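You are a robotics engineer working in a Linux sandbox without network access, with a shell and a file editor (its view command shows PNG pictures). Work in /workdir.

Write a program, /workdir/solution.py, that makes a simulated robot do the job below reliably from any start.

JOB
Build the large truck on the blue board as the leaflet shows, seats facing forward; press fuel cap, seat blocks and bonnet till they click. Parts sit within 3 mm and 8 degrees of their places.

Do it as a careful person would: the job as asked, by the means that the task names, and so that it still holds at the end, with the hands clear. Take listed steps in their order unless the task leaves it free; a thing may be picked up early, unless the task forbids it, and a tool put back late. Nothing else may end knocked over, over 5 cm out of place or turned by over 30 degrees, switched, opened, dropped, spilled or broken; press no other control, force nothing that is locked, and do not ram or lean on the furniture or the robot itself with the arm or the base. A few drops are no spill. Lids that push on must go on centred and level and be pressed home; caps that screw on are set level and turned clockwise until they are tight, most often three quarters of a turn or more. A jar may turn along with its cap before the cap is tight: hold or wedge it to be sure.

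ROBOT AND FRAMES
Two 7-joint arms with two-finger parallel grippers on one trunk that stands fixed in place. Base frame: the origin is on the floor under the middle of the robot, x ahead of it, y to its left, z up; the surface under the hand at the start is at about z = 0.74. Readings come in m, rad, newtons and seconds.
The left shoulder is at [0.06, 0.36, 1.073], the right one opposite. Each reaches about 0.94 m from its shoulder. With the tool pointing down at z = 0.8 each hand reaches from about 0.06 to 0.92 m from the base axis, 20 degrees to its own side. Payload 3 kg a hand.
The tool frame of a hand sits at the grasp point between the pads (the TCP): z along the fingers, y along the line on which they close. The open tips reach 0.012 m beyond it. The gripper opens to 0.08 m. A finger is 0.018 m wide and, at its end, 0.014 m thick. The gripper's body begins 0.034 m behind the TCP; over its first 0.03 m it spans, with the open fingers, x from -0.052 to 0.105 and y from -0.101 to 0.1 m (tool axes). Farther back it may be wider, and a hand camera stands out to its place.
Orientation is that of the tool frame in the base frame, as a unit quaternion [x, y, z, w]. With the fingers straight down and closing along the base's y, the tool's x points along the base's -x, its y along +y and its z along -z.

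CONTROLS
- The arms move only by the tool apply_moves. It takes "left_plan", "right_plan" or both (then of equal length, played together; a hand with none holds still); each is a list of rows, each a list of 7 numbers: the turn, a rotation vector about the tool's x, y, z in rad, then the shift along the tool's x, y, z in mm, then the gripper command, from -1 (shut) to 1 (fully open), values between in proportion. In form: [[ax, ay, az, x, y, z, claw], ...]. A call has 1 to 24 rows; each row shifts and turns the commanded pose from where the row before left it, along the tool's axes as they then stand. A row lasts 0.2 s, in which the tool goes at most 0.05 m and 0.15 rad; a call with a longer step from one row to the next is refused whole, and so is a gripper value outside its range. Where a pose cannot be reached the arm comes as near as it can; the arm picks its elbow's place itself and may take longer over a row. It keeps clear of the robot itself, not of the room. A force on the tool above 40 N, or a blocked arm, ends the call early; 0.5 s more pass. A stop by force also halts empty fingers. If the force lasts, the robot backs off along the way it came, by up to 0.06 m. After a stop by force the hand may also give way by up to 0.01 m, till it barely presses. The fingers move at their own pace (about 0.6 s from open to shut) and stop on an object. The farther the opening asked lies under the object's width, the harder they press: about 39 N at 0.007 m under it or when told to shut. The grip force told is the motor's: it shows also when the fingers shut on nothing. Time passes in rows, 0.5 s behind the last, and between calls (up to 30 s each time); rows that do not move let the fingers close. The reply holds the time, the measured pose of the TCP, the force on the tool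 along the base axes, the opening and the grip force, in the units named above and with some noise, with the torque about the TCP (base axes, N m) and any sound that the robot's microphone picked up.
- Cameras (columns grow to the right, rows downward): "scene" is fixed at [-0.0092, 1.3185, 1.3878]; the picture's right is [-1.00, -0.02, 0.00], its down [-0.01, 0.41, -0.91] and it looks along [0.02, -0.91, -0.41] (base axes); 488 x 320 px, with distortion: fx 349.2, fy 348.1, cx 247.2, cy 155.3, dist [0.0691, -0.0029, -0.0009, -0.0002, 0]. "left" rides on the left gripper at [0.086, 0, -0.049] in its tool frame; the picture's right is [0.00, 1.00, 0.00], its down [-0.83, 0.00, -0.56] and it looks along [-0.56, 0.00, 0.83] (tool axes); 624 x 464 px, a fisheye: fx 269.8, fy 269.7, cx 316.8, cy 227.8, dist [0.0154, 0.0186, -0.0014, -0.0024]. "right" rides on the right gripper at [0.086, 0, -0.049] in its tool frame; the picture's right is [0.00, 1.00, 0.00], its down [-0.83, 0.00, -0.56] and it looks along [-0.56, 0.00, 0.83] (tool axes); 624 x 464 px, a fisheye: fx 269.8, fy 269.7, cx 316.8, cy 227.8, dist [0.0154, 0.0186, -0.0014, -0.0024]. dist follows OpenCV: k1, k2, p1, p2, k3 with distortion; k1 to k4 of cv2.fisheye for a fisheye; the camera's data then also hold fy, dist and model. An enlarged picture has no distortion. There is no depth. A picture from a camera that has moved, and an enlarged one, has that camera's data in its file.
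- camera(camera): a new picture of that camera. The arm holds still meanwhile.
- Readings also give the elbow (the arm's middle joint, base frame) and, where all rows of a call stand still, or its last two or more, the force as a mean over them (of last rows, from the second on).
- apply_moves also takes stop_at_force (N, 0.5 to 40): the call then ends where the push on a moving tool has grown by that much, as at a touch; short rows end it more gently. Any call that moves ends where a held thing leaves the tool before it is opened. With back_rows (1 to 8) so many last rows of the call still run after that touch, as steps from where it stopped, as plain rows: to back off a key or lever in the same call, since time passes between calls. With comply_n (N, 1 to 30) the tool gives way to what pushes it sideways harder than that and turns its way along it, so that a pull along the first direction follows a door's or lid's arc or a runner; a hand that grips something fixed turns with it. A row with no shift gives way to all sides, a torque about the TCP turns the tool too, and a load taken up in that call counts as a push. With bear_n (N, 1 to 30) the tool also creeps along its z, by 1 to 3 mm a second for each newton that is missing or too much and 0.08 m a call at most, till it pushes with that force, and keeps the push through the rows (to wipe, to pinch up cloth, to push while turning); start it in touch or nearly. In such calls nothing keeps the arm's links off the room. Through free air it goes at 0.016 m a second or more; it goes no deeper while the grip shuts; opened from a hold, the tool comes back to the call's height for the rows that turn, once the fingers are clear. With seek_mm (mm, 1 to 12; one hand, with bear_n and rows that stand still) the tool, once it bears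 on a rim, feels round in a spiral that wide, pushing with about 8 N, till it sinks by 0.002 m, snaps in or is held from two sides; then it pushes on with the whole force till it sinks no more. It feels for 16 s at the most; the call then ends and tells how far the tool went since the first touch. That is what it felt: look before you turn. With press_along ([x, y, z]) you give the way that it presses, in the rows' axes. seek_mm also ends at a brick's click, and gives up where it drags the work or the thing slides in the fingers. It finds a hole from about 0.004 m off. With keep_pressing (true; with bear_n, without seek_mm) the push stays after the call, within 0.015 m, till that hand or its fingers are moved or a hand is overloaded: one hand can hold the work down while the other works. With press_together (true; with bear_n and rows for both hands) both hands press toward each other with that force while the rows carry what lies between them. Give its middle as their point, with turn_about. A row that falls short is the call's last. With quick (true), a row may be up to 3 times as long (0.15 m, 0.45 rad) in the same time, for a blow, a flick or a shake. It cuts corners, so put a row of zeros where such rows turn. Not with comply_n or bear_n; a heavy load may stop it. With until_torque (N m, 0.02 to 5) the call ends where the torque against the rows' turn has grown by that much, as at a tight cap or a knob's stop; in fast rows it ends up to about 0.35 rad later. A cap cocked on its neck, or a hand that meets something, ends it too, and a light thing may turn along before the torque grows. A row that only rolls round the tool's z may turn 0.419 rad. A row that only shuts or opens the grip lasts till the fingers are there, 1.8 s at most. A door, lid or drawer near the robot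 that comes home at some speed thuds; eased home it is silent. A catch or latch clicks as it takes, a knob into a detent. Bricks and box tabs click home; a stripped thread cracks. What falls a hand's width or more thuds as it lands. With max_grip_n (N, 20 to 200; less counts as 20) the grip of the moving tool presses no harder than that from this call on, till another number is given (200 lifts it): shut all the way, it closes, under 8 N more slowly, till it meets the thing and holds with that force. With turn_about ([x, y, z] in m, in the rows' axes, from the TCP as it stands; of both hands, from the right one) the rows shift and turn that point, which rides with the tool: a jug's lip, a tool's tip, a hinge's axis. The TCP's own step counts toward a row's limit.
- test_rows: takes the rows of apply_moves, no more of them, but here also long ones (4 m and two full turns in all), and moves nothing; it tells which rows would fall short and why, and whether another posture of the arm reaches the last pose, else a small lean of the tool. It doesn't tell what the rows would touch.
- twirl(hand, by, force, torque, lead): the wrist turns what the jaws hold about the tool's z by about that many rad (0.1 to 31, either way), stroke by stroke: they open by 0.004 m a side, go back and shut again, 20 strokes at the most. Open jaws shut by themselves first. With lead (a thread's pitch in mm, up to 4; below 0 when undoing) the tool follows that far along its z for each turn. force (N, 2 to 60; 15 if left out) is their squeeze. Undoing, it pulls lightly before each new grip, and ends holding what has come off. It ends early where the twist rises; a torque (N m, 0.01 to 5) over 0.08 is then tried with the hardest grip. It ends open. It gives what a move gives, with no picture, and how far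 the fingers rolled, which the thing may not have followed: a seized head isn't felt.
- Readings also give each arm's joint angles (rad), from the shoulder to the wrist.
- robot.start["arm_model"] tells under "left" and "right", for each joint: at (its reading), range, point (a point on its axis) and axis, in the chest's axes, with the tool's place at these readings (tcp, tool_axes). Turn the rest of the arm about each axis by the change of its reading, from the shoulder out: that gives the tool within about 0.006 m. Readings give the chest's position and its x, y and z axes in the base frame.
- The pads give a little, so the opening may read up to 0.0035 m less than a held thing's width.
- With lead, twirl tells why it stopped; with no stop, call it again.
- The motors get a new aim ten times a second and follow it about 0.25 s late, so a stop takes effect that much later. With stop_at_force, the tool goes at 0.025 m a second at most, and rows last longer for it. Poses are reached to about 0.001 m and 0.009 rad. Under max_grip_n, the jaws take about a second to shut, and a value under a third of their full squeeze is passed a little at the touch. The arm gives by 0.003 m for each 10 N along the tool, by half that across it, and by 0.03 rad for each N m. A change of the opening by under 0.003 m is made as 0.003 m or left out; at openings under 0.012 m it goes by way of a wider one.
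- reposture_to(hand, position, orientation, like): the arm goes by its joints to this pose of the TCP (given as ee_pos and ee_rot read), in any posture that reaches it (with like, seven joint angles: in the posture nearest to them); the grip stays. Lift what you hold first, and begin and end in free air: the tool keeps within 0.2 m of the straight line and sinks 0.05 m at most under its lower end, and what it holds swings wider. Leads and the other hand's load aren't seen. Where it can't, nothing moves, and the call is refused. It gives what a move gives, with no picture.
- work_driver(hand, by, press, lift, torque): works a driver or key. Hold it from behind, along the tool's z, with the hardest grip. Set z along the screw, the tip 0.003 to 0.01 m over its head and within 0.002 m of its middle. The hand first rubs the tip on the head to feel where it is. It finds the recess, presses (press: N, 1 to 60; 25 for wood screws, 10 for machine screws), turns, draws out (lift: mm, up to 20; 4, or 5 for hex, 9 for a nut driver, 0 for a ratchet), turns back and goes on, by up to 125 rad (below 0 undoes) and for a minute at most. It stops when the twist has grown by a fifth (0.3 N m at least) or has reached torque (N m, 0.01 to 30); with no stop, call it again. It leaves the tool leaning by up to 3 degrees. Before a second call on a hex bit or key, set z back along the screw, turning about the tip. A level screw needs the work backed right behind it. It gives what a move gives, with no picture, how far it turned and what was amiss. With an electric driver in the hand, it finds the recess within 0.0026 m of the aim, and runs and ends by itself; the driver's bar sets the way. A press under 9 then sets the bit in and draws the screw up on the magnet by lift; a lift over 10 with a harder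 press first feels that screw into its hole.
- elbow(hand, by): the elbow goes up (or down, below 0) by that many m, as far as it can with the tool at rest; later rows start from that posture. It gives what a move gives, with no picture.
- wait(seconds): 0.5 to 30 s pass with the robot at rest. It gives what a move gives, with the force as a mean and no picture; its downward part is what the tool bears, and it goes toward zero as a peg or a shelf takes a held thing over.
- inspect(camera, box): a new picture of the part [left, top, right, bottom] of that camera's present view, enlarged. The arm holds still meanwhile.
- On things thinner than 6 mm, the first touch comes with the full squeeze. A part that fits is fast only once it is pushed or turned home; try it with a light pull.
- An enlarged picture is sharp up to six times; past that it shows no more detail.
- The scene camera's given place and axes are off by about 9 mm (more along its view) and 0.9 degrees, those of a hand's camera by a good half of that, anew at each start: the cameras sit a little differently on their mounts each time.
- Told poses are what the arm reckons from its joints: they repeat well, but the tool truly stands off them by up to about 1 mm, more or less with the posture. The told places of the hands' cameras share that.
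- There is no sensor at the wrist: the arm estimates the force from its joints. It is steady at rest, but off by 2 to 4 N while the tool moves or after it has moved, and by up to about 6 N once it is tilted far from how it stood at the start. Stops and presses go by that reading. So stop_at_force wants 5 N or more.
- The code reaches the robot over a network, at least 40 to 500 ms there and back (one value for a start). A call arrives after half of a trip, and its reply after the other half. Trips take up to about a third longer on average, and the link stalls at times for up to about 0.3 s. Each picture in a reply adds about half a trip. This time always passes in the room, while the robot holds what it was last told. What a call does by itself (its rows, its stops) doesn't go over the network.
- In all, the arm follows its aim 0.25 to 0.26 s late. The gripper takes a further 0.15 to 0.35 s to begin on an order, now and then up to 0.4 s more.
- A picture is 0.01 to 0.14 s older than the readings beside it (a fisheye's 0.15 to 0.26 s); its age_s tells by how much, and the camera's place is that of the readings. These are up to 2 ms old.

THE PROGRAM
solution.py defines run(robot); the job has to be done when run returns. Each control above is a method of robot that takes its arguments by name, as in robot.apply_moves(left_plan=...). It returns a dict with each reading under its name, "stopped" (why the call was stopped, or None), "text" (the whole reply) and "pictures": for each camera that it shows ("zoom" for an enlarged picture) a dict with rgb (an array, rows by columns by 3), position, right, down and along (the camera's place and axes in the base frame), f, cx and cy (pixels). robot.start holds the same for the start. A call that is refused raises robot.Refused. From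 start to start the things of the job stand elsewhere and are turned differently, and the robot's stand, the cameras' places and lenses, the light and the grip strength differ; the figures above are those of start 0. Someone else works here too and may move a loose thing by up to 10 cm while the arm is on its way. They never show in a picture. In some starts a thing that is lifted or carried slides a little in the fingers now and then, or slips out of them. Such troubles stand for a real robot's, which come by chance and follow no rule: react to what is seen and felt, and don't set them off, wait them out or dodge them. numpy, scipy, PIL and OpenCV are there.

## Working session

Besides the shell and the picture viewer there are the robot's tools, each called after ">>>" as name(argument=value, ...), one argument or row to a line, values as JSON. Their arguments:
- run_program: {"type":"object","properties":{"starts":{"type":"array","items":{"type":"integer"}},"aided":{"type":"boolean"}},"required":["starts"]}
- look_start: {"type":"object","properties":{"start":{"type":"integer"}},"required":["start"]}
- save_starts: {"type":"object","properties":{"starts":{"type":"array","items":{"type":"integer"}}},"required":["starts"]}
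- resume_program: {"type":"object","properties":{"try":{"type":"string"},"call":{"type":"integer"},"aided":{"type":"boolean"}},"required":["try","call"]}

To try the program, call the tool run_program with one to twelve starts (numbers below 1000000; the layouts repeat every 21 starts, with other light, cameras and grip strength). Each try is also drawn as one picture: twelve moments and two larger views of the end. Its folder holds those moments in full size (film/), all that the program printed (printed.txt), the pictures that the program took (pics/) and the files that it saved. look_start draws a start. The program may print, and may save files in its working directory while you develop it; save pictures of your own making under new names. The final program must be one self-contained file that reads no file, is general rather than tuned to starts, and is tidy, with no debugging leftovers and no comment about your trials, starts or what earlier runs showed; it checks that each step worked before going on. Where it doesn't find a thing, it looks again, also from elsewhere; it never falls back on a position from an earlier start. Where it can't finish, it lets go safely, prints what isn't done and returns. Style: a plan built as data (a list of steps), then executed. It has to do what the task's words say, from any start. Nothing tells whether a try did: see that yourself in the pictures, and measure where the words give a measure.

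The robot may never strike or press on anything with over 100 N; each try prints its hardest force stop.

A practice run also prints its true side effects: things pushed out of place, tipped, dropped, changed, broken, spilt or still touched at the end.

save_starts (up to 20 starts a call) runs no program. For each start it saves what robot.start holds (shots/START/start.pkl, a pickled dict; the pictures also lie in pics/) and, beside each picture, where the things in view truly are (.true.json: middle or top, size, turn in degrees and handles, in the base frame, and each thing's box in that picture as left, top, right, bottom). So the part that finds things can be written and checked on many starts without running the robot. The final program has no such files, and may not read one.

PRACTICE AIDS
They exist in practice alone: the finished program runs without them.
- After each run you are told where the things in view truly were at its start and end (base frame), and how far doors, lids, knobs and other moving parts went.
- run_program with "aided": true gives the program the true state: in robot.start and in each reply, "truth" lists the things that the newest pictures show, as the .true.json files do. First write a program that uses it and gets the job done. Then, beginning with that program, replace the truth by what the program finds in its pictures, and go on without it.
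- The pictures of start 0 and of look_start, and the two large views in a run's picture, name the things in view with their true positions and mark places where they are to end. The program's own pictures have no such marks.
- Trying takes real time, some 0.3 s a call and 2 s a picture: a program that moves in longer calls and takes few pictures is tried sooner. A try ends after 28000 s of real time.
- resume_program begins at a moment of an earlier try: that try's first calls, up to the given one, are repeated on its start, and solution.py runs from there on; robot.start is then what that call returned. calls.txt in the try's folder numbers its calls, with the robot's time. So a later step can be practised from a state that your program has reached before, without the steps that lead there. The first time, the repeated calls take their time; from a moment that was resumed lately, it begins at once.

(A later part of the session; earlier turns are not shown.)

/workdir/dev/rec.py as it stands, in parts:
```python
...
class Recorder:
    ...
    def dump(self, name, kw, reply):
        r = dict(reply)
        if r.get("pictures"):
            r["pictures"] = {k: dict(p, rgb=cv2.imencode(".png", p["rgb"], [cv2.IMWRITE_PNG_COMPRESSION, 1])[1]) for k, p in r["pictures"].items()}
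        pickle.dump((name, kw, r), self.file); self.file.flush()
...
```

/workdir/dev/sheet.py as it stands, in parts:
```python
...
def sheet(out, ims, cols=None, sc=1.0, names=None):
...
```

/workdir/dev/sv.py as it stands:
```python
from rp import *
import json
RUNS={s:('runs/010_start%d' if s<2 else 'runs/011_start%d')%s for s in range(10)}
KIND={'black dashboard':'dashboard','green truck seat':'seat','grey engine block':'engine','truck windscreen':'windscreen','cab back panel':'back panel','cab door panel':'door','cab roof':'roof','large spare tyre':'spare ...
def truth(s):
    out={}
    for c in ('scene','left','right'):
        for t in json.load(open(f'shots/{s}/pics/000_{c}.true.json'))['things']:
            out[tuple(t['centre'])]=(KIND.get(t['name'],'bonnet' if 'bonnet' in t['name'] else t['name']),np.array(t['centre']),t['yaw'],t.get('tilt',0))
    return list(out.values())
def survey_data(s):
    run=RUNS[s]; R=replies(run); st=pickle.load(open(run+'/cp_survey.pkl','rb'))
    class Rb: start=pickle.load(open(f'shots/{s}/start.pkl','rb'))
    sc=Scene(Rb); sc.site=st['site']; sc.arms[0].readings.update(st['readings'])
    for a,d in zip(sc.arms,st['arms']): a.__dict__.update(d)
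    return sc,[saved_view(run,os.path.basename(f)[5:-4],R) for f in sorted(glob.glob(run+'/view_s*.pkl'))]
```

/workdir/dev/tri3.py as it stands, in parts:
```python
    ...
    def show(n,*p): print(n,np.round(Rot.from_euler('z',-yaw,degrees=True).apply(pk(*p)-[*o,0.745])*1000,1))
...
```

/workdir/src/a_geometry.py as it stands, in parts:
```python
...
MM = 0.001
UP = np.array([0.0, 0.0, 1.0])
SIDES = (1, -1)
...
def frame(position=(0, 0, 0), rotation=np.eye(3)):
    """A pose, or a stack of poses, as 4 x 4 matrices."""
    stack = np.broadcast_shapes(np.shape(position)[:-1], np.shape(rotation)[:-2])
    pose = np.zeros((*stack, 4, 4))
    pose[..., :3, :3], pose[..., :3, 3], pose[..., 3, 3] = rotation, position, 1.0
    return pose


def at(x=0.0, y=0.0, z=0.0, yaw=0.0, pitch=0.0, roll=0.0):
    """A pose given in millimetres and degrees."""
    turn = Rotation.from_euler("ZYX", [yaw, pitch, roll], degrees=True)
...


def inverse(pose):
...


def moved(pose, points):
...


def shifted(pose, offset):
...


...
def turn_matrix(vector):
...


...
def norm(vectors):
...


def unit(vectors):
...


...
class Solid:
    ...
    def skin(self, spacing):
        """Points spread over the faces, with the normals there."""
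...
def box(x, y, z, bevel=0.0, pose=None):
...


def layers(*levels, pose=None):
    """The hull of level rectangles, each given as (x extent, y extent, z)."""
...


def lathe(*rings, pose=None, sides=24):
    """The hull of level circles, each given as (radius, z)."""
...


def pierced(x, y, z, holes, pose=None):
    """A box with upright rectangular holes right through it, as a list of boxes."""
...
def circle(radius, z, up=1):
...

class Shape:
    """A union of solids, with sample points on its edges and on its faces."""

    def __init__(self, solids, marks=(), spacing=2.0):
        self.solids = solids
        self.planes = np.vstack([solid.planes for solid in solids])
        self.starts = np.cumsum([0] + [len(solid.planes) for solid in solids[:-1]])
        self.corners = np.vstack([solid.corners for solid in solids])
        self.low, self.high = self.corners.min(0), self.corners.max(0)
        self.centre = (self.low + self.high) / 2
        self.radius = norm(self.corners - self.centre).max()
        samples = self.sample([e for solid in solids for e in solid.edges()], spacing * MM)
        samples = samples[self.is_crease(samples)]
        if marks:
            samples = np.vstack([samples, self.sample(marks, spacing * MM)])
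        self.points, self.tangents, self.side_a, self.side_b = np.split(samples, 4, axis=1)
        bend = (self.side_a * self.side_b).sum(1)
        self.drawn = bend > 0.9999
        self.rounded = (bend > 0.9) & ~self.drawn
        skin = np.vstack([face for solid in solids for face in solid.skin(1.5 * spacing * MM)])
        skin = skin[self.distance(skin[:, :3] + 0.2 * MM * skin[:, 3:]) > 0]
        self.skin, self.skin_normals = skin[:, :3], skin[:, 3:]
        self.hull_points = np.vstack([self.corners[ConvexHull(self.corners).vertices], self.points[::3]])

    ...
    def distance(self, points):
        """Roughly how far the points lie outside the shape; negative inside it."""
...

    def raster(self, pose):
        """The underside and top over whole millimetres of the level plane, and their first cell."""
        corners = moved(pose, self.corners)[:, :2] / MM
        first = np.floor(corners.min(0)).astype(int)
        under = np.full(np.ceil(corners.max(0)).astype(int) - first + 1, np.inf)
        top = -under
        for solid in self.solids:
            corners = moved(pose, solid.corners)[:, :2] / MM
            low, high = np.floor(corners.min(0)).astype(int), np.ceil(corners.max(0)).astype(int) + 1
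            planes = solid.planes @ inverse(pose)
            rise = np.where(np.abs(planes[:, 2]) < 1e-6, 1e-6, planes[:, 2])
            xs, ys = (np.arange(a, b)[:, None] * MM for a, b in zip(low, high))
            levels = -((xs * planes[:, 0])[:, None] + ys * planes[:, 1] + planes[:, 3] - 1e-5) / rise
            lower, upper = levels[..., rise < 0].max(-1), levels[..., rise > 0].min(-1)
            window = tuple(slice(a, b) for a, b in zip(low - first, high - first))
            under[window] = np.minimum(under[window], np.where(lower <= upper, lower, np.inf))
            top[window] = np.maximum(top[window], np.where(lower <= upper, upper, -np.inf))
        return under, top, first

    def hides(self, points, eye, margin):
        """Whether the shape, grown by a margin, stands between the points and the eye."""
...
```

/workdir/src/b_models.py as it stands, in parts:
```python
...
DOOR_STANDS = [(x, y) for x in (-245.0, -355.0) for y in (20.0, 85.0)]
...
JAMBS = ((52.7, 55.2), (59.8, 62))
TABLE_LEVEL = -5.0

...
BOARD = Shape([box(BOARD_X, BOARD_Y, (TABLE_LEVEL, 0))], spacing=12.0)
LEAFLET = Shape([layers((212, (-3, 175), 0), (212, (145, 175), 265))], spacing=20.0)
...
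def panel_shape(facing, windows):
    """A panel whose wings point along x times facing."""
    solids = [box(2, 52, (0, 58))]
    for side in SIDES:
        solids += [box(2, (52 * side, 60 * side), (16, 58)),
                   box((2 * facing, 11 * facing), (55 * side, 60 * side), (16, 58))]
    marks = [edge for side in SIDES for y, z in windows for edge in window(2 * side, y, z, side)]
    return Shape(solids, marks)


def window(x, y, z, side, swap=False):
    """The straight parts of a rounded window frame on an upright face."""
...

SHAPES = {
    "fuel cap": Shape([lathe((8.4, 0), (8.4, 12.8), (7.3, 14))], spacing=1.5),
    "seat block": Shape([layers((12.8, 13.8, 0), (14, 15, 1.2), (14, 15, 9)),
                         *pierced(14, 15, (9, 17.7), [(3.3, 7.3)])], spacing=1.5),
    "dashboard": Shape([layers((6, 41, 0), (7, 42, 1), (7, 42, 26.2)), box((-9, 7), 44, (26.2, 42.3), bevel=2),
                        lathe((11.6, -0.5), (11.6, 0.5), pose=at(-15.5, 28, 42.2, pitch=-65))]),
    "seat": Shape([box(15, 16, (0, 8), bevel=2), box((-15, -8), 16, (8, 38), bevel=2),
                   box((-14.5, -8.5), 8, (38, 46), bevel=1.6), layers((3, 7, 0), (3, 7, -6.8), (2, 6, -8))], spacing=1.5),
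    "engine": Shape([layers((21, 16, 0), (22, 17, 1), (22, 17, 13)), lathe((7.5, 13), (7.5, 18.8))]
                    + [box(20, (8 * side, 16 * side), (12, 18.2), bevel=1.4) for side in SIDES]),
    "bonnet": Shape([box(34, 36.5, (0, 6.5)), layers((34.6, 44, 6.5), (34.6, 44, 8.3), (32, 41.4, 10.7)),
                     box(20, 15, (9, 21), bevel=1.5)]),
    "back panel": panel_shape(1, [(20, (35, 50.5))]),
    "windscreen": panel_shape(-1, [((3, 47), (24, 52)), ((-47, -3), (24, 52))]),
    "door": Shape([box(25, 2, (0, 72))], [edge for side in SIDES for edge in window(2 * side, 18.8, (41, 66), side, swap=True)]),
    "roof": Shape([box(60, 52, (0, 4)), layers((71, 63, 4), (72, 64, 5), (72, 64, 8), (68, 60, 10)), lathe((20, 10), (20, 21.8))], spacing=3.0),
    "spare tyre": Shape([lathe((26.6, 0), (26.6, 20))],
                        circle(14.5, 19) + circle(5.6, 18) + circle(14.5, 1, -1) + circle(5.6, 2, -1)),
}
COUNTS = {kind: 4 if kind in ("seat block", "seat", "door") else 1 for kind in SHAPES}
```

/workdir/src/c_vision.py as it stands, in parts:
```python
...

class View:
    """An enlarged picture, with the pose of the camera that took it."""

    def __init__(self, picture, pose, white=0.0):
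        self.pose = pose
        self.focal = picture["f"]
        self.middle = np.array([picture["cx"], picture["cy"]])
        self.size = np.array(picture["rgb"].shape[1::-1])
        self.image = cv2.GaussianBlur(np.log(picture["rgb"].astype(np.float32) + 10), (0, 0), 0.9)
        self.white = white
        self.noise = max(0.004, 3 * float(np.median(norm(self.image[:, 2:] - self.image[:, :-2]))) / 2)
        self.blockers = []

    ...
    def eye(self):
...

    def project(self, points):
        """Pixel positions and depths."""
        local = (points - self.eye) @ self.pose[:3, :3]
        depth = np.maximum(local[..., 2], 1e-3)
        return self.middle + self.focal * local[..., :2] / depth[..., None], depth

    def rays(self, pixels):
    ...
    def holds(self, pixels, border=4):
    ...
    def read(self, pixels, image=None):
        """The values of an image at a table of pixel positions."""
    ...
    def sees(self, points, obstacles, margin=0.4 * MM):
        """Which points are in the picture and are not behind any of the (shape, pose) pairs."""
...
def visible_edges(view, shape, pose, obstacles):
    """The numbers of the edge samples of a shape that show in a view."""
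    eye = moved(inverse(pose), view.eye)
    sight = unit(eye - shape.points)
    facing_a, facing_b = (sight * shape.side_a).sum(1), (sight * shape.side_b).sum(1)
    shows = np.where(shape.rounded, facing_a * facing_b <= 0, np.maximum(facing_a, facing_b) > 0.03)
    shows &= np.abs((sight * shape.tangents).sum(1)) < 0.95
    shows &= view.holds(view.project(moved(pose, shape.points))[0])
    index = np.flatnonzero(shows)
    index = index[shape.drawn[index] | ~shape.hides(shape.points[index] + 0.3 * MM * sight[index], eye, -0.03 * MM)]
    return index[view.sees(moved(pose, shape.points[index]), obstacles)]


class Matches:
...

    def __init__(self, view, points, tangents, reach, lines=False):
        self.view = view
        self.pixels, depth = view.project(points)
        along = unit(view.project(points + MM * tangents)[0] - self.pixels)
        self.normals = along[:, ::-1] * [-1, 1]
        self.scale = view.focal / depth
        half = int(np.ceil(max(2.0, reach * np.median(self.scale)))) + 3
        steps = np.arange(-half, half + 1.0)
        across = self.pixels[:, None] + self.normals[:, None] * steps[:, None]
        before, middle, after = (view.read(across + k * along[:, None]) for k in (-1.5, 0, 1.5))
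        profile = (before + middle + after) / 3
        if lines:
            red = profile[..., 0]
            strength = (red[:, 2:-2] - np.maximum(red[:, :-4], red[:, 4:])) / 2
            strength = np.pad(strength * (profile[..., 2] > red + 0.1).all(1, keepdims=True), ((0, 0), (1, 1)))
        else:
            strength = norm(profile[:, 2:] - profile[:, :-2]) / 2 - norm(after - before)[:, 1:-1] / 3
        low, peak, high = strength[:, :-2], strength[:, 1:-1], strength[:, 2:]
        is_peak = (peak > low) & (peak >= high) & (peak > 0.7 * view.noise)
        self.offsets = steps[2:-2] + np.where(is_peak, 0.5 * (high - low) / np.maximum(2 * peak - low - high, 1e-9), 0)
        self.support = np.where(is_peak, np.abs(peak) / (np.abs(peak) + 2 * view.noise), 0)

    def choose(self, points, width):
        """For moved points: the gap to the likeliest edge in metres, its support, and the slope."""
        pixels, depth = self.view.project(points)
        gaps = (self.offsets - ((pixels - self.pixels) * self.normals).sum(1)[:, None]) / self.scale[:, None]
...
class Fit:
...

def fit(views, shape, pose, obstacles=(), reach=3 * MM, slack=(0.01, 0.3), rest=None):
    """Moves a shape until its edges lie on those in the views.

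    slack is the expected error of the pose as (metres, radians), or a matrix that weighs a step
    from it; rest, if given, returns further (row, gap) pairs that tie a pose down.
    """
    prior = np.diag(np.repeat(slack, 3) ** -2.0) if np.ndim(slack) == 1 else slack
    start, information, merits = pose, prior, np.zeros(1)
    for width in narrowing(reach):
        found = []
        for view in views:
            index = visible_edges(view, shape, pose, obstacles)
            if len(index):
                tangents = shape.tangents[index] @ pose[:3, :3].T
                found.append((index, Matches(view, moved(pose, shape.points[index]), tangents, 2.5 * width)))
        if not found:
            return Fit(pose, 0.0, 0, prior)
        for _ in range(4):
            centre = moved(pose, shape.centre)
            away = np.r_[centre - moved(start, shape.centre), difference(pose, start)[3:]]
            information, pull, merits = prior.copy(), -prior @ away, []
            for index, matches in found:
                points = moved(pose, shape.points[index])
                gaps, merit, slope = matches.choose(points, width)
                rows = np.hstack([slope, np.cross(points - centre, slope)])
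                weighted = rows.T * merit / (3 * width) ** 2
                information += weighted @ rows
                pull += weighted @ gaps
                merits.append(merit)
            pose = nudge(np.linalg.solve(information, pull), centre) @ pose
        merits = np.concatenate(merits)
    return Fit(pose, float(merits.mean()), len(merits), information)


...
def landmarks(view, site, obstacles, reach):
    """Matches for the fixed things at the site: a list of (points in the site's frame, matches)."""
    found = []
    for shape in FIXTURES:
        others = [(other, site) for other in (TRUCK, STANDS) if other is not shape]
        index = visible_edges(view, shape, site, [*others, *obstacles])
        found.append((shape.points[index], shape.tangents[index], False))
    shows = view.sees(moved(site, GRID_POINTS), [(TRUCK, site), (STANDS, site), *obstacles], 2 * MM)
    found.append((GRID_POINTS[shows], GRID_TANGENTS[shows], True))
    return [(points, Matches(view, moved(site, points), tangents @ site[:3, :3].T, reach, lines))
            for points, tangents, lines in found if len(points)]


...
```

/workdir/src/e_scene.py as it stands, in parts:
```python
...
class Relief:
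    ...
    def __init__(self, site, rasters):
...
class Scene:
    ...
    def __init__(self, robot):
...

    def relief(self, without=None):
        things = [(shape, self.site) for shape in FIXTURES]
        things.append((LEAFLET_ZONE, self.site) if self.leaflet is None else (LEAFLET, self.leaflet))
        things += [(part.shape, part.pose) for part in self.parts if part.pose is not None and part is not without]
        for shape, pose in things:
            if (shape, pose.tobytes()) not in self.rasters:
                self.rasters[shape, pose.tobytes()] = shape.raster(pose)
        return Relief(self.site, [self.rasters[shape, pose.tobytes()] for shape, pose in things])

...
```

```bash
cd /workdir; python - <<'E'
s=open('src/a_geometry.py').read()
s=s.replace('''    def __init__(self, solids, marks=(), spacing=2.0):
        self.solids = solids
''','''    def __init__(self, solids, marks=(), spacing=2.0, colour=None):
        self.solids, self.colour = solids, colour
''')
s=s.replace('''    def raster(self, pose):''','''    def edges_facing(self, eye, among=True):
        """The numbers of the edge samples that show from a point."""
        sight = unit(eye - self.points)
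        facing_a, facing_b = (sight * self.side_a).sum(1), (sight * self.side_b).sum(1)
        shows = np.where(self.rounded, facing_a * facing_b <= 0, np.maximum(facing_a, facing_b) > 0.03)
        index = np.flatnonzero(shows & (np.abs((sight * self.tangents).sum(1)) < 0.95) & among)
        return index[self.drawn[index] | ~self.hides(self.points[index] + 0.3 * MM * sight[index], eye, -0.03 * MM)]

    def raster(self, pose):''')
open('src/a_geometry.py','w').write(s)

s=open('src/b_models.py').read()
a=s.index('SHAPES = {')
s=s[:a]+'''SHAPES = {
    "door": Shape([box(25, 2, (0, 72))], colour="wood",
                  marks=[edge for side in SIDES for edge in window(2 * side, 18.8, (41, 66), side, swap=True)]),
    "back panel": panel_shape(1, [(20, (35, 50.5))]),
    "windscreen": panel_shape(-1, [((3, 47), (24, 52)), ((-47, -3), (24, 52))]),
    "seat": Shape([box(15, 16, (0, 8), bevel=2), box((-15, -8), 16, (8, 38), bevel=2),
                   box((-14.5, -8.5), 8, (38, 46), bevel=1.6), layers((3, 7, 0), (3, 7, -6.8), (2, 6, -8))],
                  spacing=1.5, colour="green"),
    "fuel cap": Shape([lathe((8.4, 0), (8.4, 12.8), (7.3, 14))], spacing=1.5, colour="red"),
    "spare tyre": Shape([lathe((26.6, 0), (26.6, 20))], colour="grey",
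                        marks=circle(14.5, 19) + circle(14.5, 1, -1)),
    "dashboard": Shape([layers((6, 41, 0), (7, 42, 1), (7, 42, 26.2)), box((-9, 7), 44, (26.2, 42.3), bevel=2),
                        lathe((11.6, -0.5), (11.6, 0.5), pose=at(-15.5, 28, 42.2, pitch=-65))], colour="grey"),
    "engine": Shape([layers((21, 16, 0), (22, 17, 1), (22, 17, 13)), lathe((7.5, 13), (7.5, 18.8))]
                    + [box(20, (8 * side, 16 * side), (12, 18.2), bevel=1.4) for side in SIDES], colour="grey"),
    "roof": Shape([box(60, 52, (0, 4)), layers((71, 63, 4), (72, 64, 5), (72, 64, 8), (68, 60, 10)),
                   lathe((20, 10), (20, 21.8))], spacing=3.0, colour="wood"),
    "bonnet": Shape([box(34, 36.5, (0, 6.5)), layers((34.6, 44, 6.5), (34.6, 44, 8.3), (32, 41.4, 10.7)),
                     box(20, 15, (9, 21), bevel=1.5)], colour="wood"),
    "seat block": Shape([layers((12.8, 13.8, 0), (14, 15, 1.2), (14, 15, 9)),
                         *pierced(14, 15, (9, 17.7), [(3.3, 7.3)])], spacing=1.5, colour="wood"),
}
COUNTS = {kind: 4 if kind in ("seat block", "seat", "door") else 1 for kind in SHAPES}
STAND_POSES = {"door": [at(x, y) for x, y in DOOR_STANDS], "back panel": [at(-300, -110)], "windscreen": [at(-377, -110)]}
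'''
s=s.replace("return Shape(solids, marks)",'return Shape(solids, marks, colour="wood")')
open('src/b_models.py','w').write(s)

s=open('src/c_vision.py').read()
s=s.replace('''class View:''','''# Colours as (red - green, blue - green) of the logarithms, relative to the truck's wood, and their spreads.
COLOURS = {"wood": ((0.04, -0.05), (0.12, 0.24)), "green": ((-0.22, -0.03), (0.09, 0.17)),
           "grey": ((-0.17, 0.29), (0.11, 0.14)), "red": ((0.7, 0.25), (0.38, 0.3))}


class View:''')
s=s.replace("        self.white = white\n","        self.white, self.likenesses = white, {}\n")
s=s.replace('''    def project(self, points):''','''    def likeness(self, colour):
        """An image that tells, from 0 to 1, how well each pixel fits a colour."""
        if colour not in self.likenesses:
            balanced = cv2.GaussianBlur(self.image, (0, 0), 0.7) - self.white
            middle, spread = np.float32(COLOURS[colour])
            away = (balanced[..., ::2] - balanced[..., 1:2] - middle) / spread
            self.likenesses[colour] = 1 / (1 + (away ** 2).sum(-1) ** 3)
        return self.likenesses[colour]

    def project(self, points):''')
a=s.index("    eye = moved(inverse(pose), view.eye)\n"); b=s.index("    return index[view.sees(moved(pose, shape.points[index]), obstacles)]")
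s=s[:a]+"    index = shape.edges_facing(moved(inverse(pose), view.eye), view.holds(view.project(moved(pose, shape.points))[0]))\n"+s[b:]
s=s.replace("def __init__(self, view, points, tangents, reach, lines=False):","def __init__(self, view, points, tangents, reach, colour=None, lines=False):")
s=s.replace("""        self.support = np.where(is_peak, np.abs(peak) / (np.abs(peak) + 2 * view.noise), 0)
""","""        self.support = np.where(is_peak, np.abs(peak) / (np.abs(peak) + 2 * view.noise), 0)
        if colour:
            beside = [view.read(across[:, 2:-2] + k * self.normals[:, None], view.likeness(colour)) for k in (-3, 3)]
            self.support *= 0.2 + 0.8 * np.maximum(*beside)
""")
s=s.replace("tangents, 2.5 * width)))","tangents, 2.5 * width, shape.colour)))")
s=s.replace("reach, lines))","reach, lines=lines))")
s=s.replace('''    slack is the expected error of the pose as (metres, radians), or a matrix that weighs a step
    from it; rest, if given, returns further (row, gap) pairs that tie a pose down.
''','''    slack is the expected error of the pose as (metres, radians), or a matrix that weighs a step from it.
''').replace(", slack=(0.01, 0.3), rest=None):",", slack=(0.01, 0.3)):")
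s=s.replace('''    return Fit(pose, float(merits.mean()), len(merits), information)
''','''    return Fit(pose, float(merits.mean()) * filled(views, shape, pose, obstacles), len(merits), information)


def filled(views, shape, pose, obstacles):
    """How far the shape's faces show its own colour."""
    every = max(1, len(shape.skin) // 250)
    points, normals = moved(pose, shape.skin[::every]), shape.skin_normals[::every] @ pose[:3, :3].T
    total, weight = 0.0, 1e-6
    for view in views:
        facing = (unit(view.eye - points) * normals).sum(1)
        shows = facing > 0.1
        shows[shows] = view.sees(points[shows], obstacles)
        if shows.any():
            total += facing[shows] @ view.read(view.project(points[shows])[0][None], view.likeness(shape.colour))[0]
            weight += facing[shows].sum()
    return min(1.0, 0.3 + total / weight)
''')
open('src/c_vision.py','w').write(s)
E
cat > src/g_search.py <<'E'


# ---------------------------------------------------------------- finding the parts

CELL, LEVEL, DIRECTIONS = 2 * MM, 5 * MM, 12


def overhead(view, image, low, size, level):
    """An image of a view, of any scale, as it lies on a level plane; rows run along x."""
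    scale = image.shape[1] / view.size[0]
    middle = (view.middle + 0.5) * scale - 0.5
    lens = np.array([[view.focal * scale, 0, middle[0]], [0, view.focal * scale, middle[1]], [0, 0, 1]])
    plane = np.c_[[0, CELL, 0], [CELL, 0, 0], np.r_[low, level] - view.eye]
    return cv2.warpPerspective(image, lens @ view.pose[:3, :3].T @ plane, tuple(size[::-1].tolist()),
                               flags=cv2.WARP_INVERSE_MAP | cv2.INTER_LINEAR)


def edge_images(view, colour, known, floor):
    """Small images of the edges that no known thing explains, one for each level direction in which
    the colour lies beside the edge, and last an image of how much each pixel counts."""
    scale = min(1.0, (view.eye[2] - floor) / view.focal / (0.7 * MM))
    image, likeness = (cv2.resize(whole, None, fx=scale, fy=scale, interpolation=cv2.INTER_AREA)
                       for whole in (view.image, view.likeness(colour)))
    down, right = np.gradient(image, axis=(0, 1))
    xx, xy, yy = (right * right).sum(-1), (right * down).sum(-1), (down * down).sum(-1)
    angle, strength = np.arctan2(2 * xy, xx - yy) / 2, np.sqrt(np.hypot(2 * xy, xx - yy))
    strength = np.maximum(0, strength - 0.5 * view.noise)
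    strength = strength / (strength + view.noise)
    for shape, pose in known:
        index = visible_edges(view, shape, pose, [])
        reach = shape.tangents[index] * (6 if shape is BOARD else 1.5) * MM
        ends = np.stack([view.project(moved(pose, shape.points[index] + side * reach))[0] for side in SIDES], 1)
        cv2.polylines(strength, list((ends * scale).round().astype(np.int32)), False, 0, 3)
    pixels = np.stack(np.meshgrid(*map(np.arange, strength.shape[::-1])), -1).astype(np.float32)
    across = np.stack([np.cos(angle), np.sin(angle)], -1)
    flat = (pixels / scale - view.middle) / view.focal
    heading = unit((np.dstack([across, -(flat * across).sum(-1)]) @ view.pose[:3, :3].T)[..., :2]).astype(np.float32)
    beside = [strength * view.read(pixels + 2.5 * side * across, likeness) for side in SIDES]
    turns = np.arange(DIRECTIONS) * 2 * np.pi / DIRECTIONS
    cosines = heading @ np.float32([np.cos(turns), np.sin(turns)])
    edges = np.where(cosines > 0, beside[0][..., None], beside[1][..., None]) * (cosines ** 2) ** 2
    edges = cv2.dilate(edges, np.ones((3, 3), np.uint8))[1::2, 1::2]
    weight = (view.rays(pixels[1::2, 1::2] / scale)[..., 2:] ** 12).astype(np.float32)
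    return np.dstack([edges * weight, weight])


def evidence(views, colour, known, low, size, floor, levels):
    """For each level, cell and direction: how well the views agree on an edge there."""
    total = np.zeros((levels, *size, DIRECTIONS + 1), np.float32)
    for view in views:
        footprint = np.argwhere(overhead(view, np.ones(view.size[::-1], np.uint8), low, size, floor))
        if len(footprint):
            first, last = footprint.min(0), footprint.max(0) + 1
            images = edge_images(view, colour, known, floor)
            for level in range(levels):
                total[level, first[0]:last[0], first[1]:last[1]] += overhead(
                    view, images, low + first * CELL, last - first, floor + level * LEVEL)
    return (255 * total[..., :-1] / (total[..., -1:] + 0.02)).astype(np.uint8)


@functools.lru_cache(None)
def templates(kind, toppled):
    """The rotations that a part may rest in, the height of its centre in each, and for each some edge
    samples as (level, x cell, y cell, direction) about that centre."""
    shape, ups = SHAPES[kind], [UP]
    if toppled:
        count = 150 if kind == "seat" else 60
        heights, turns = 1 - (2 * np.arange(count) + 1) / count, np.arange(count) * 2.39996
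        spread = np.c_[np.sqrt(1 - heights ** 2)[:, None] * np.c_[np.cos(turns), np.sin(turns)], heights]
        ups = [*np.eye(3), *-np.eye(3), *spread]
    yaws = int(2 * np.pi * shape.radius / ((7 if toppled else 3) * MM))
    spins = turn_matrix(np.arange(yaws)[:, None] * 2 * np.pi / yaws * UP)
    rotations, centre_heights, samples = [], [], []
    for up in ups:
        rest = Rotation.align_vectors([UP], [up])[0].as_matrix()
        index = shape.edges_facing(shape.centre + up)
        index = index[np.abs(shape.tangents[index] @ up) < 0.75]
        if len(index) < 10:
            continue
        lengths = 1 + (np.minimum(shape.side_a[index] @ up, shape.side_b[index] @ up) < 0.05)
        index = np.repeat(index, lengths)
        index = index[np.linspace(0, len(index) - 1, 48).astype(int)]
        points, across = (shape.points[index] - shape.centre) @ rest.T, np.cross(shape.tangents[index] @ rest.T, UP)
        outward = (shape.side_a + shape.side_b)[index] @ rest.T + shape.drawn[index, None] * -points
        across *= np.where((across * outward).sum(1) > 0, -1, 1)[:, None]
        height = -((shape.corners - shape.centre) @ up).min()
        points, across = points @ np.swapaxes(spins, 1, 2), across @ np.swapaxes(spins, 1, 2)
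        direction = np.round(np.arctan2(across[..., 1], across[..., 0]) / (2 * np.pi) * DIRECTIONS) % DIRECTIONS
        samples.append(np.dstack([(points[..., 2] + height) / LEVEL, points[..., :2] / CELL, direction]))
        rotations.append(spins @ rest)
        centre_heights.append(np.full(yaws, height))
    return np.vstack(rotations), np.concatenate(centre_heights), np.vstack(samples).round().astype(int)


def guesses(scene, views, kind, area, toppled, on_things):
    """The poses within an area, given by two corners, at which a part's edges fit the views best."""
    shape, floor = SHAPES[kind], scene.site[2, 3] + TABLE_LEVEL * MM
    rotations, heights, samples = templates(kind, toppled)
    border = np.abs(samples[..., 1:3]).max()
    low, size = area[0] - border * CELL, np.ceil((area[1] - area[0]) / CELL).astype(int) + 2 * border
    grid = low + np.moveaxis(np.indices(size), 0, -1) * CELL
    ground = scene.relief().height(grid)
    ground = np.round((np.minimum(ground, np.inf if on_things else scene.site[2, 3]) - floor) / LEVEL).clip(0, 24).astype(np.uint8)
    grounds = [ground, *(change(ground, np.ones((15, 15), np.uint8)) for change in (cv2.erode, cv2.dilate))]
    known = [(BOARD, scene.site), *scene.obstacles()]
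    volume = evidence(views, shape.colour, known, low, size, floor, int(ground.max()) + samples[..., 0].max() + 1)

    busy = cv2.blur(volume[np.median(samples[..., 0]).astype(int) + 1].max(-1).astype(np.float32), (2 * border, 2 * border))
    allowed = np.zeros(size, bool)
    allowed[border:-border, border:-border] = scene.is_on_table(grid)[border:-border, border:-border]
    cells = np.flatnonzero(allowed)
    cells = cells[np.argsort(-busy.ravel()[cells])[:int(1.5e8 / samples[..., 0].size)]]
    places = np.unique(np.concatenate([cells + ground.size * level.ravel()[cells].astype(int) for level in grounds]))
    offsets = (samples @ np.array(volume.strides)).astype(np.int32)
    volume, starts = volume.ravel(), (places * DIRECTIONS).astype(np.int32)
    scores = np.array([volume[row[:, None] + starts].sum(0, dtype=np.uint16) for row in offsets])
    best_places = scores.argmax(1)
    pairs = [*zip(range(len(scores)), best_places), *zip(scores.argmax(0), range(len(places)))]
    found = []
    for turn, place in sorted(pairs, key=lambda pair: -int(scores[pair]))[:3000]:
        level, x, y = np.unravel_index(places[place], (99, *size))
        centre = np.r_[grid[x, y], floor + level * LEVEL + heights[turn]]
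        pose = frame(centre - rotations[turn] @ shape.centre, rotations[turn])
        if all(apart(kind, pose, other) > 6 * MM for other in found):
            found.append(pose)
            if len(found) == (16 if toppled else 5):
                break
    return found


def overlap(scene, shape, pose, without=None):
    """The share of a shape that would lie well inside other things."""
    points = moved(pose, shape.hull_points)
    inside = [other.distance(moved(inverse(place), points)) < -2 * MM
              for other, place in [(BOARD, scene.site), *scene.obstacles(without)]]
    return np.any(inside, 0).mean()


def best_fit(scene, views, kind, starts, reach=4 * MM):
    """Fits a part from several first guesses and keeps the best result."""
    shape, obstacles, fits = SHAPES[kind], scene.obstacles(), [Fit(None, 0.0, 0)]
    for start in starts:
        centre = moved(start, shape.centre)
        near = sorted((view for view in views if view.holds(view.project(centre)[0], -40)), key=lambda view: norm(view.eye - centre))
        result = fit(near[:3], shape, start, obstacles, reach, slack=(0.004, 0.2))
        result.score *= min(1.0, result.count / (0.25 * len(shape.points))) * max(0, 1 - 5 * overlap(scene, shape, result.pose))
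        fits.append(result)
    return max(fits, key=lambda result: result.score)
E
cat >> src/b_models.py <<'E'
SPINS = [at(yaw=yaw) for yaw in range(0, 360, 15)]
SYMMETRIES = {kind: np.array(SPINS[::12] if kind in ("seat block", "engine", "bonnet", "door", "roof") else SPINS[:1])
              for kind in SHAPES}
SYMMETRIES["fuel cap"] = np.array(SPINS)
SYMMETRIES["spare tyre"] = np.array(SPINS + [spin @ at(z=20, roll=180) for spin in SPINS])


def apart(kind, pose, other):
    """How far a part's corners would have to move between two poses that may differ by a symmetry."""
    corners = np.array(list(itertools.product(*zip(SHAPES[kind].low, SHAPES[kind].high))))
    return norm(moved(pose @ SYMMETRIES[kind], corners) - moved(other, corners)).max(1).min()
E
python - <<'E'
s=open('/workdir/src/e_scene.py').read()
s=s.replace('''    def relief(self, without=None):''','''    def is_on_table(self, points):
        """Whether a part could lie at level positions: not beyond the table's edge or the leaflet's foot."""
        points = np.concatenate([points[..., :2], np.full_like(points[..., :1], self.site[2, 3])], -1)
        possible = moved(inverse(self.site), points)[..., 1] > TABLE_EDGE * MM - 0.01
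        return possible if self.leaflet is None else possible & (LEAFLET.distance(moved(inverse(self.leaflet), points)) > 0)

    def relief(self, without=None):''')
open('/workdir/src/e_scene.py','w').write(s)
s=open('/workdir/src/b_models.py').read()
s=s.replace("TABLE_LEVEL = -5.0","TABLE_LEVEL, TABLE_EDGE = -5.0, -226.0")
open('/workdir/src/b_models.py','w').write(s)
E
cat >> src/g_search.py <<'E'


def find_leaflet(scene, views):
    """The pose of the leaflet's lower edge, where pale paper meets the table; None if it does not show."""
    floor = scene.site[2, 3] + TABLE_LEVEL * MM
    low, size = scene.site[:2, 3] + [0.0, -0.8], np.array([250, 800])
    pale = sum(overhead(view, view.likeness("grey") * (view.image[..., 1] > 4.3), low, size, floor) for view in views)
    seen = sum(overhead(view, np.ones(view.size[::-1], np.float32), low, size, floor) for view in views)
    pale = pale / np.maximum(seen, 1)
    poses = scene.site @ shifted(np.array([at(yaw=yaw) for yaw in range(-24, 25, 2)])[:, None],
                                 np.array([(x, y, TABLE_LEVEL) for x in range(-400, 401, 10) for y in range(135, 340, 3)]) * MM)
    poses = poses.reshape(-1, 4, 4)

    def paleness(xs, y):
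        cells = ((moved(poses, np.array([(x, y, 0) for x in xs]) * MM)[..., :2] - low) / CELL + 0.5).astype(int).clip(0, size - 1)
        return pale[cells[..., 0], cells[..., 1]].mean(1)

    along = range(-200, 201, 25)
    scores = paleness(along, 3) - paleness(along, -5) - 0.2 * paleness((-240, -220, 220, 240), 3)
    log("leaflet", scores.max(), rep(inverse(scene.site) @ poses[scores.argmax()]))  #dev
    return poses[scores.argmax()] if scores.max() > 0.4 else None
E
cat >> dev/lib.py <<'E'
def rep(p): return np.r_[p[:3,3]*1e3,Rotation.from_matrix(p[:3,:3]).as_euler('ZYX',degrees=True)]
def log(*a): print(*[np.round(x,2) if isinstance(x,(np.ndarray,float)) else x for x in a])
E
cat > dev/t_find.py <<'E'
from sv import *
def mosaic(sc,V,extra=()):
    low=sc.site[:2,3]+[-.27,-.54]; size=np.array([250,540]); best=np.zeros(size*2); out=np.zeros((*size*2,3),np.uint8)
    global CELL
    import lib; lib.CELL=MM
    for v in V:
        im=v.rgb.copy()
        for p in sc.parts:
            if p.pose is None: continue
            idx=visible_edges(v,p.shape,p.pose,sc.obstacles(p))
            for a in v.project(moved(p.pose,p.shape.points[idx]))[0]: cv2.circle(im,(int(a[0]*16),int(a[1]*16)),12,(255,0,0) if p.kind!='fuel cap' else (0,255,0),-1,cv2.LINE_AA,4)
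        px=np.stack(np.meshgrid(np.arange(624),np.arange(624)),-1); w=overhead(v,(-v.rays(px)[...,2]).astype(np.float32),low,size*2,0.755)
        m=w>best; out[m]=overhead(v,im,low,size*2,0.755)[m]; best=np.maximum(best,w)
    lib.CELL=2*MM
    return np.ascontiguousarray(out[::-1,::-1])
ims=[]
for s in map(int,sys.argv[1:]):
    sc,V=survey_data(s); T=truth(s); t0=time.time(); sc.leaflet=find_leaflet(sc,V); line=''
    c=moved(sc.site,np.array([[-.5,-.24,0],[.5,.22,0]]))[:,:2]; area=(c.min(0),c.max(0))
    for p in sc.parts:
        t=time.time()
        st=[sc.site@q for q in STAND_POSES[p.kind]] if p.kind in STAND_POSES else guesses(sc,V,p.kind,area,p.kind=='seat',False)
        t1=time.time(); f=best_fit(sc,V,p.kind,st); p.pose=f.pose
        d=min([norm(q[1]-p.centre) for q in T if q[0]==p.kind]+[9]) if f.pose is not None else 9
        line+='%s %.2f %s| '%(p.kind.split()[-1][:5],f.score,'%.0f'%(d*1e3) if d<.02 else '?')
    print(s,line,round(time.time()-t0)); ims.append(mosaic(sc,V))
    pickle.dump(([(p.kind,p.pose) for p in sc.parts],sc.leaflet),open('/workdir/dev/found%d.pkl'%s,'wb'))
sheet('/tmp/f%s.png'%sys.argv[1],ims,cols=1 if len(ims)<4 else 2)
E
export OMP_NUM_THREADS=1 OPENBLAS_NUM_THREADS=1; (python dev/t_find.py 5 7 > /tmp/o1 2>&1 &  python dev/t_find.py 0 1 >/tmp/o2 2>&1; wait); cat /tmp/o1 /tmp/o2
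```

```text
leaflet 0.68298763 [-110.  198.   -5.  -10.    0.    0.]
5 door 0.58 2| door 0.64 2| door 0.64 2| door 0.63 2| panel 0.31 2| winds 0.48 2| seat 0.35 1| seat 0.31 1| seat 0.30 3| seat 0.26 2| cap 0.51 1| tyre 0.48 1| dashb 0.47 1| engin 0.40 1| roof 0.58 1| bonne 0.42 ?| block 0.61 ?| block 0.59 1| block 0.59 ?| block 0.57 ?|  37
leaflet 0.5089443 [-20. 276.  -5.  -2.   0.   0.]
7 door 0.60 1| door 0.66 1| door 0.66 1| door 0.66 1| panel 0.31 2| winds 0.42 3| seat 0.38 1| seat 0.36 2| seat 0.39 4| seat 0.30 1| cap 0.53 1| tyre 0.43 1| dashb 0.45 2| engin 0.41 1| roof 0.59 1| bonne 0.44 ?| block 0.68 ?| block 0.64 ?| block 0.63 1| block 0.57 ?|  33
leaflet 0.87713957 [  0. 216.  -5.  -2.   0.   0.]
0 door 0.63 1| door 0.64 1| door 0.64 1| door 0.64 1| panel 0.21 2| winds 0.57 1| seat 0.41 1| seat 0.36 0| seat 0.28 2| seat 0.18 3| cap 0.37 1| tyre 0.52 1| dashb 0.25 9| engin 0.39 1| roof 0.50 1| bonne 0.39 ?| block 0.62 ?| block 0.62 1| block 0.55 ?| block 0.15 ?|  35
leaflet 0.9604282 [ 40. 198.  -5.  -8.   0.   0.]
1 door 0.57 0| door 0.61 0| door 0.62 0| door 0.62 1| panel 0.33 1| winds 0.46 1| seat 0.32 0| seat 0.31 3| seat 0.30 2| seat 0.28 2| cap 0.43 1| tyre 0.44 1| dashb 0.31 1| engin 0.33 1| roof 0.43 1| bonne 0.32 ?| block 0.56 ?| block 0.52 0| block 0.48 ?| block 0.44 ?|  35
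```

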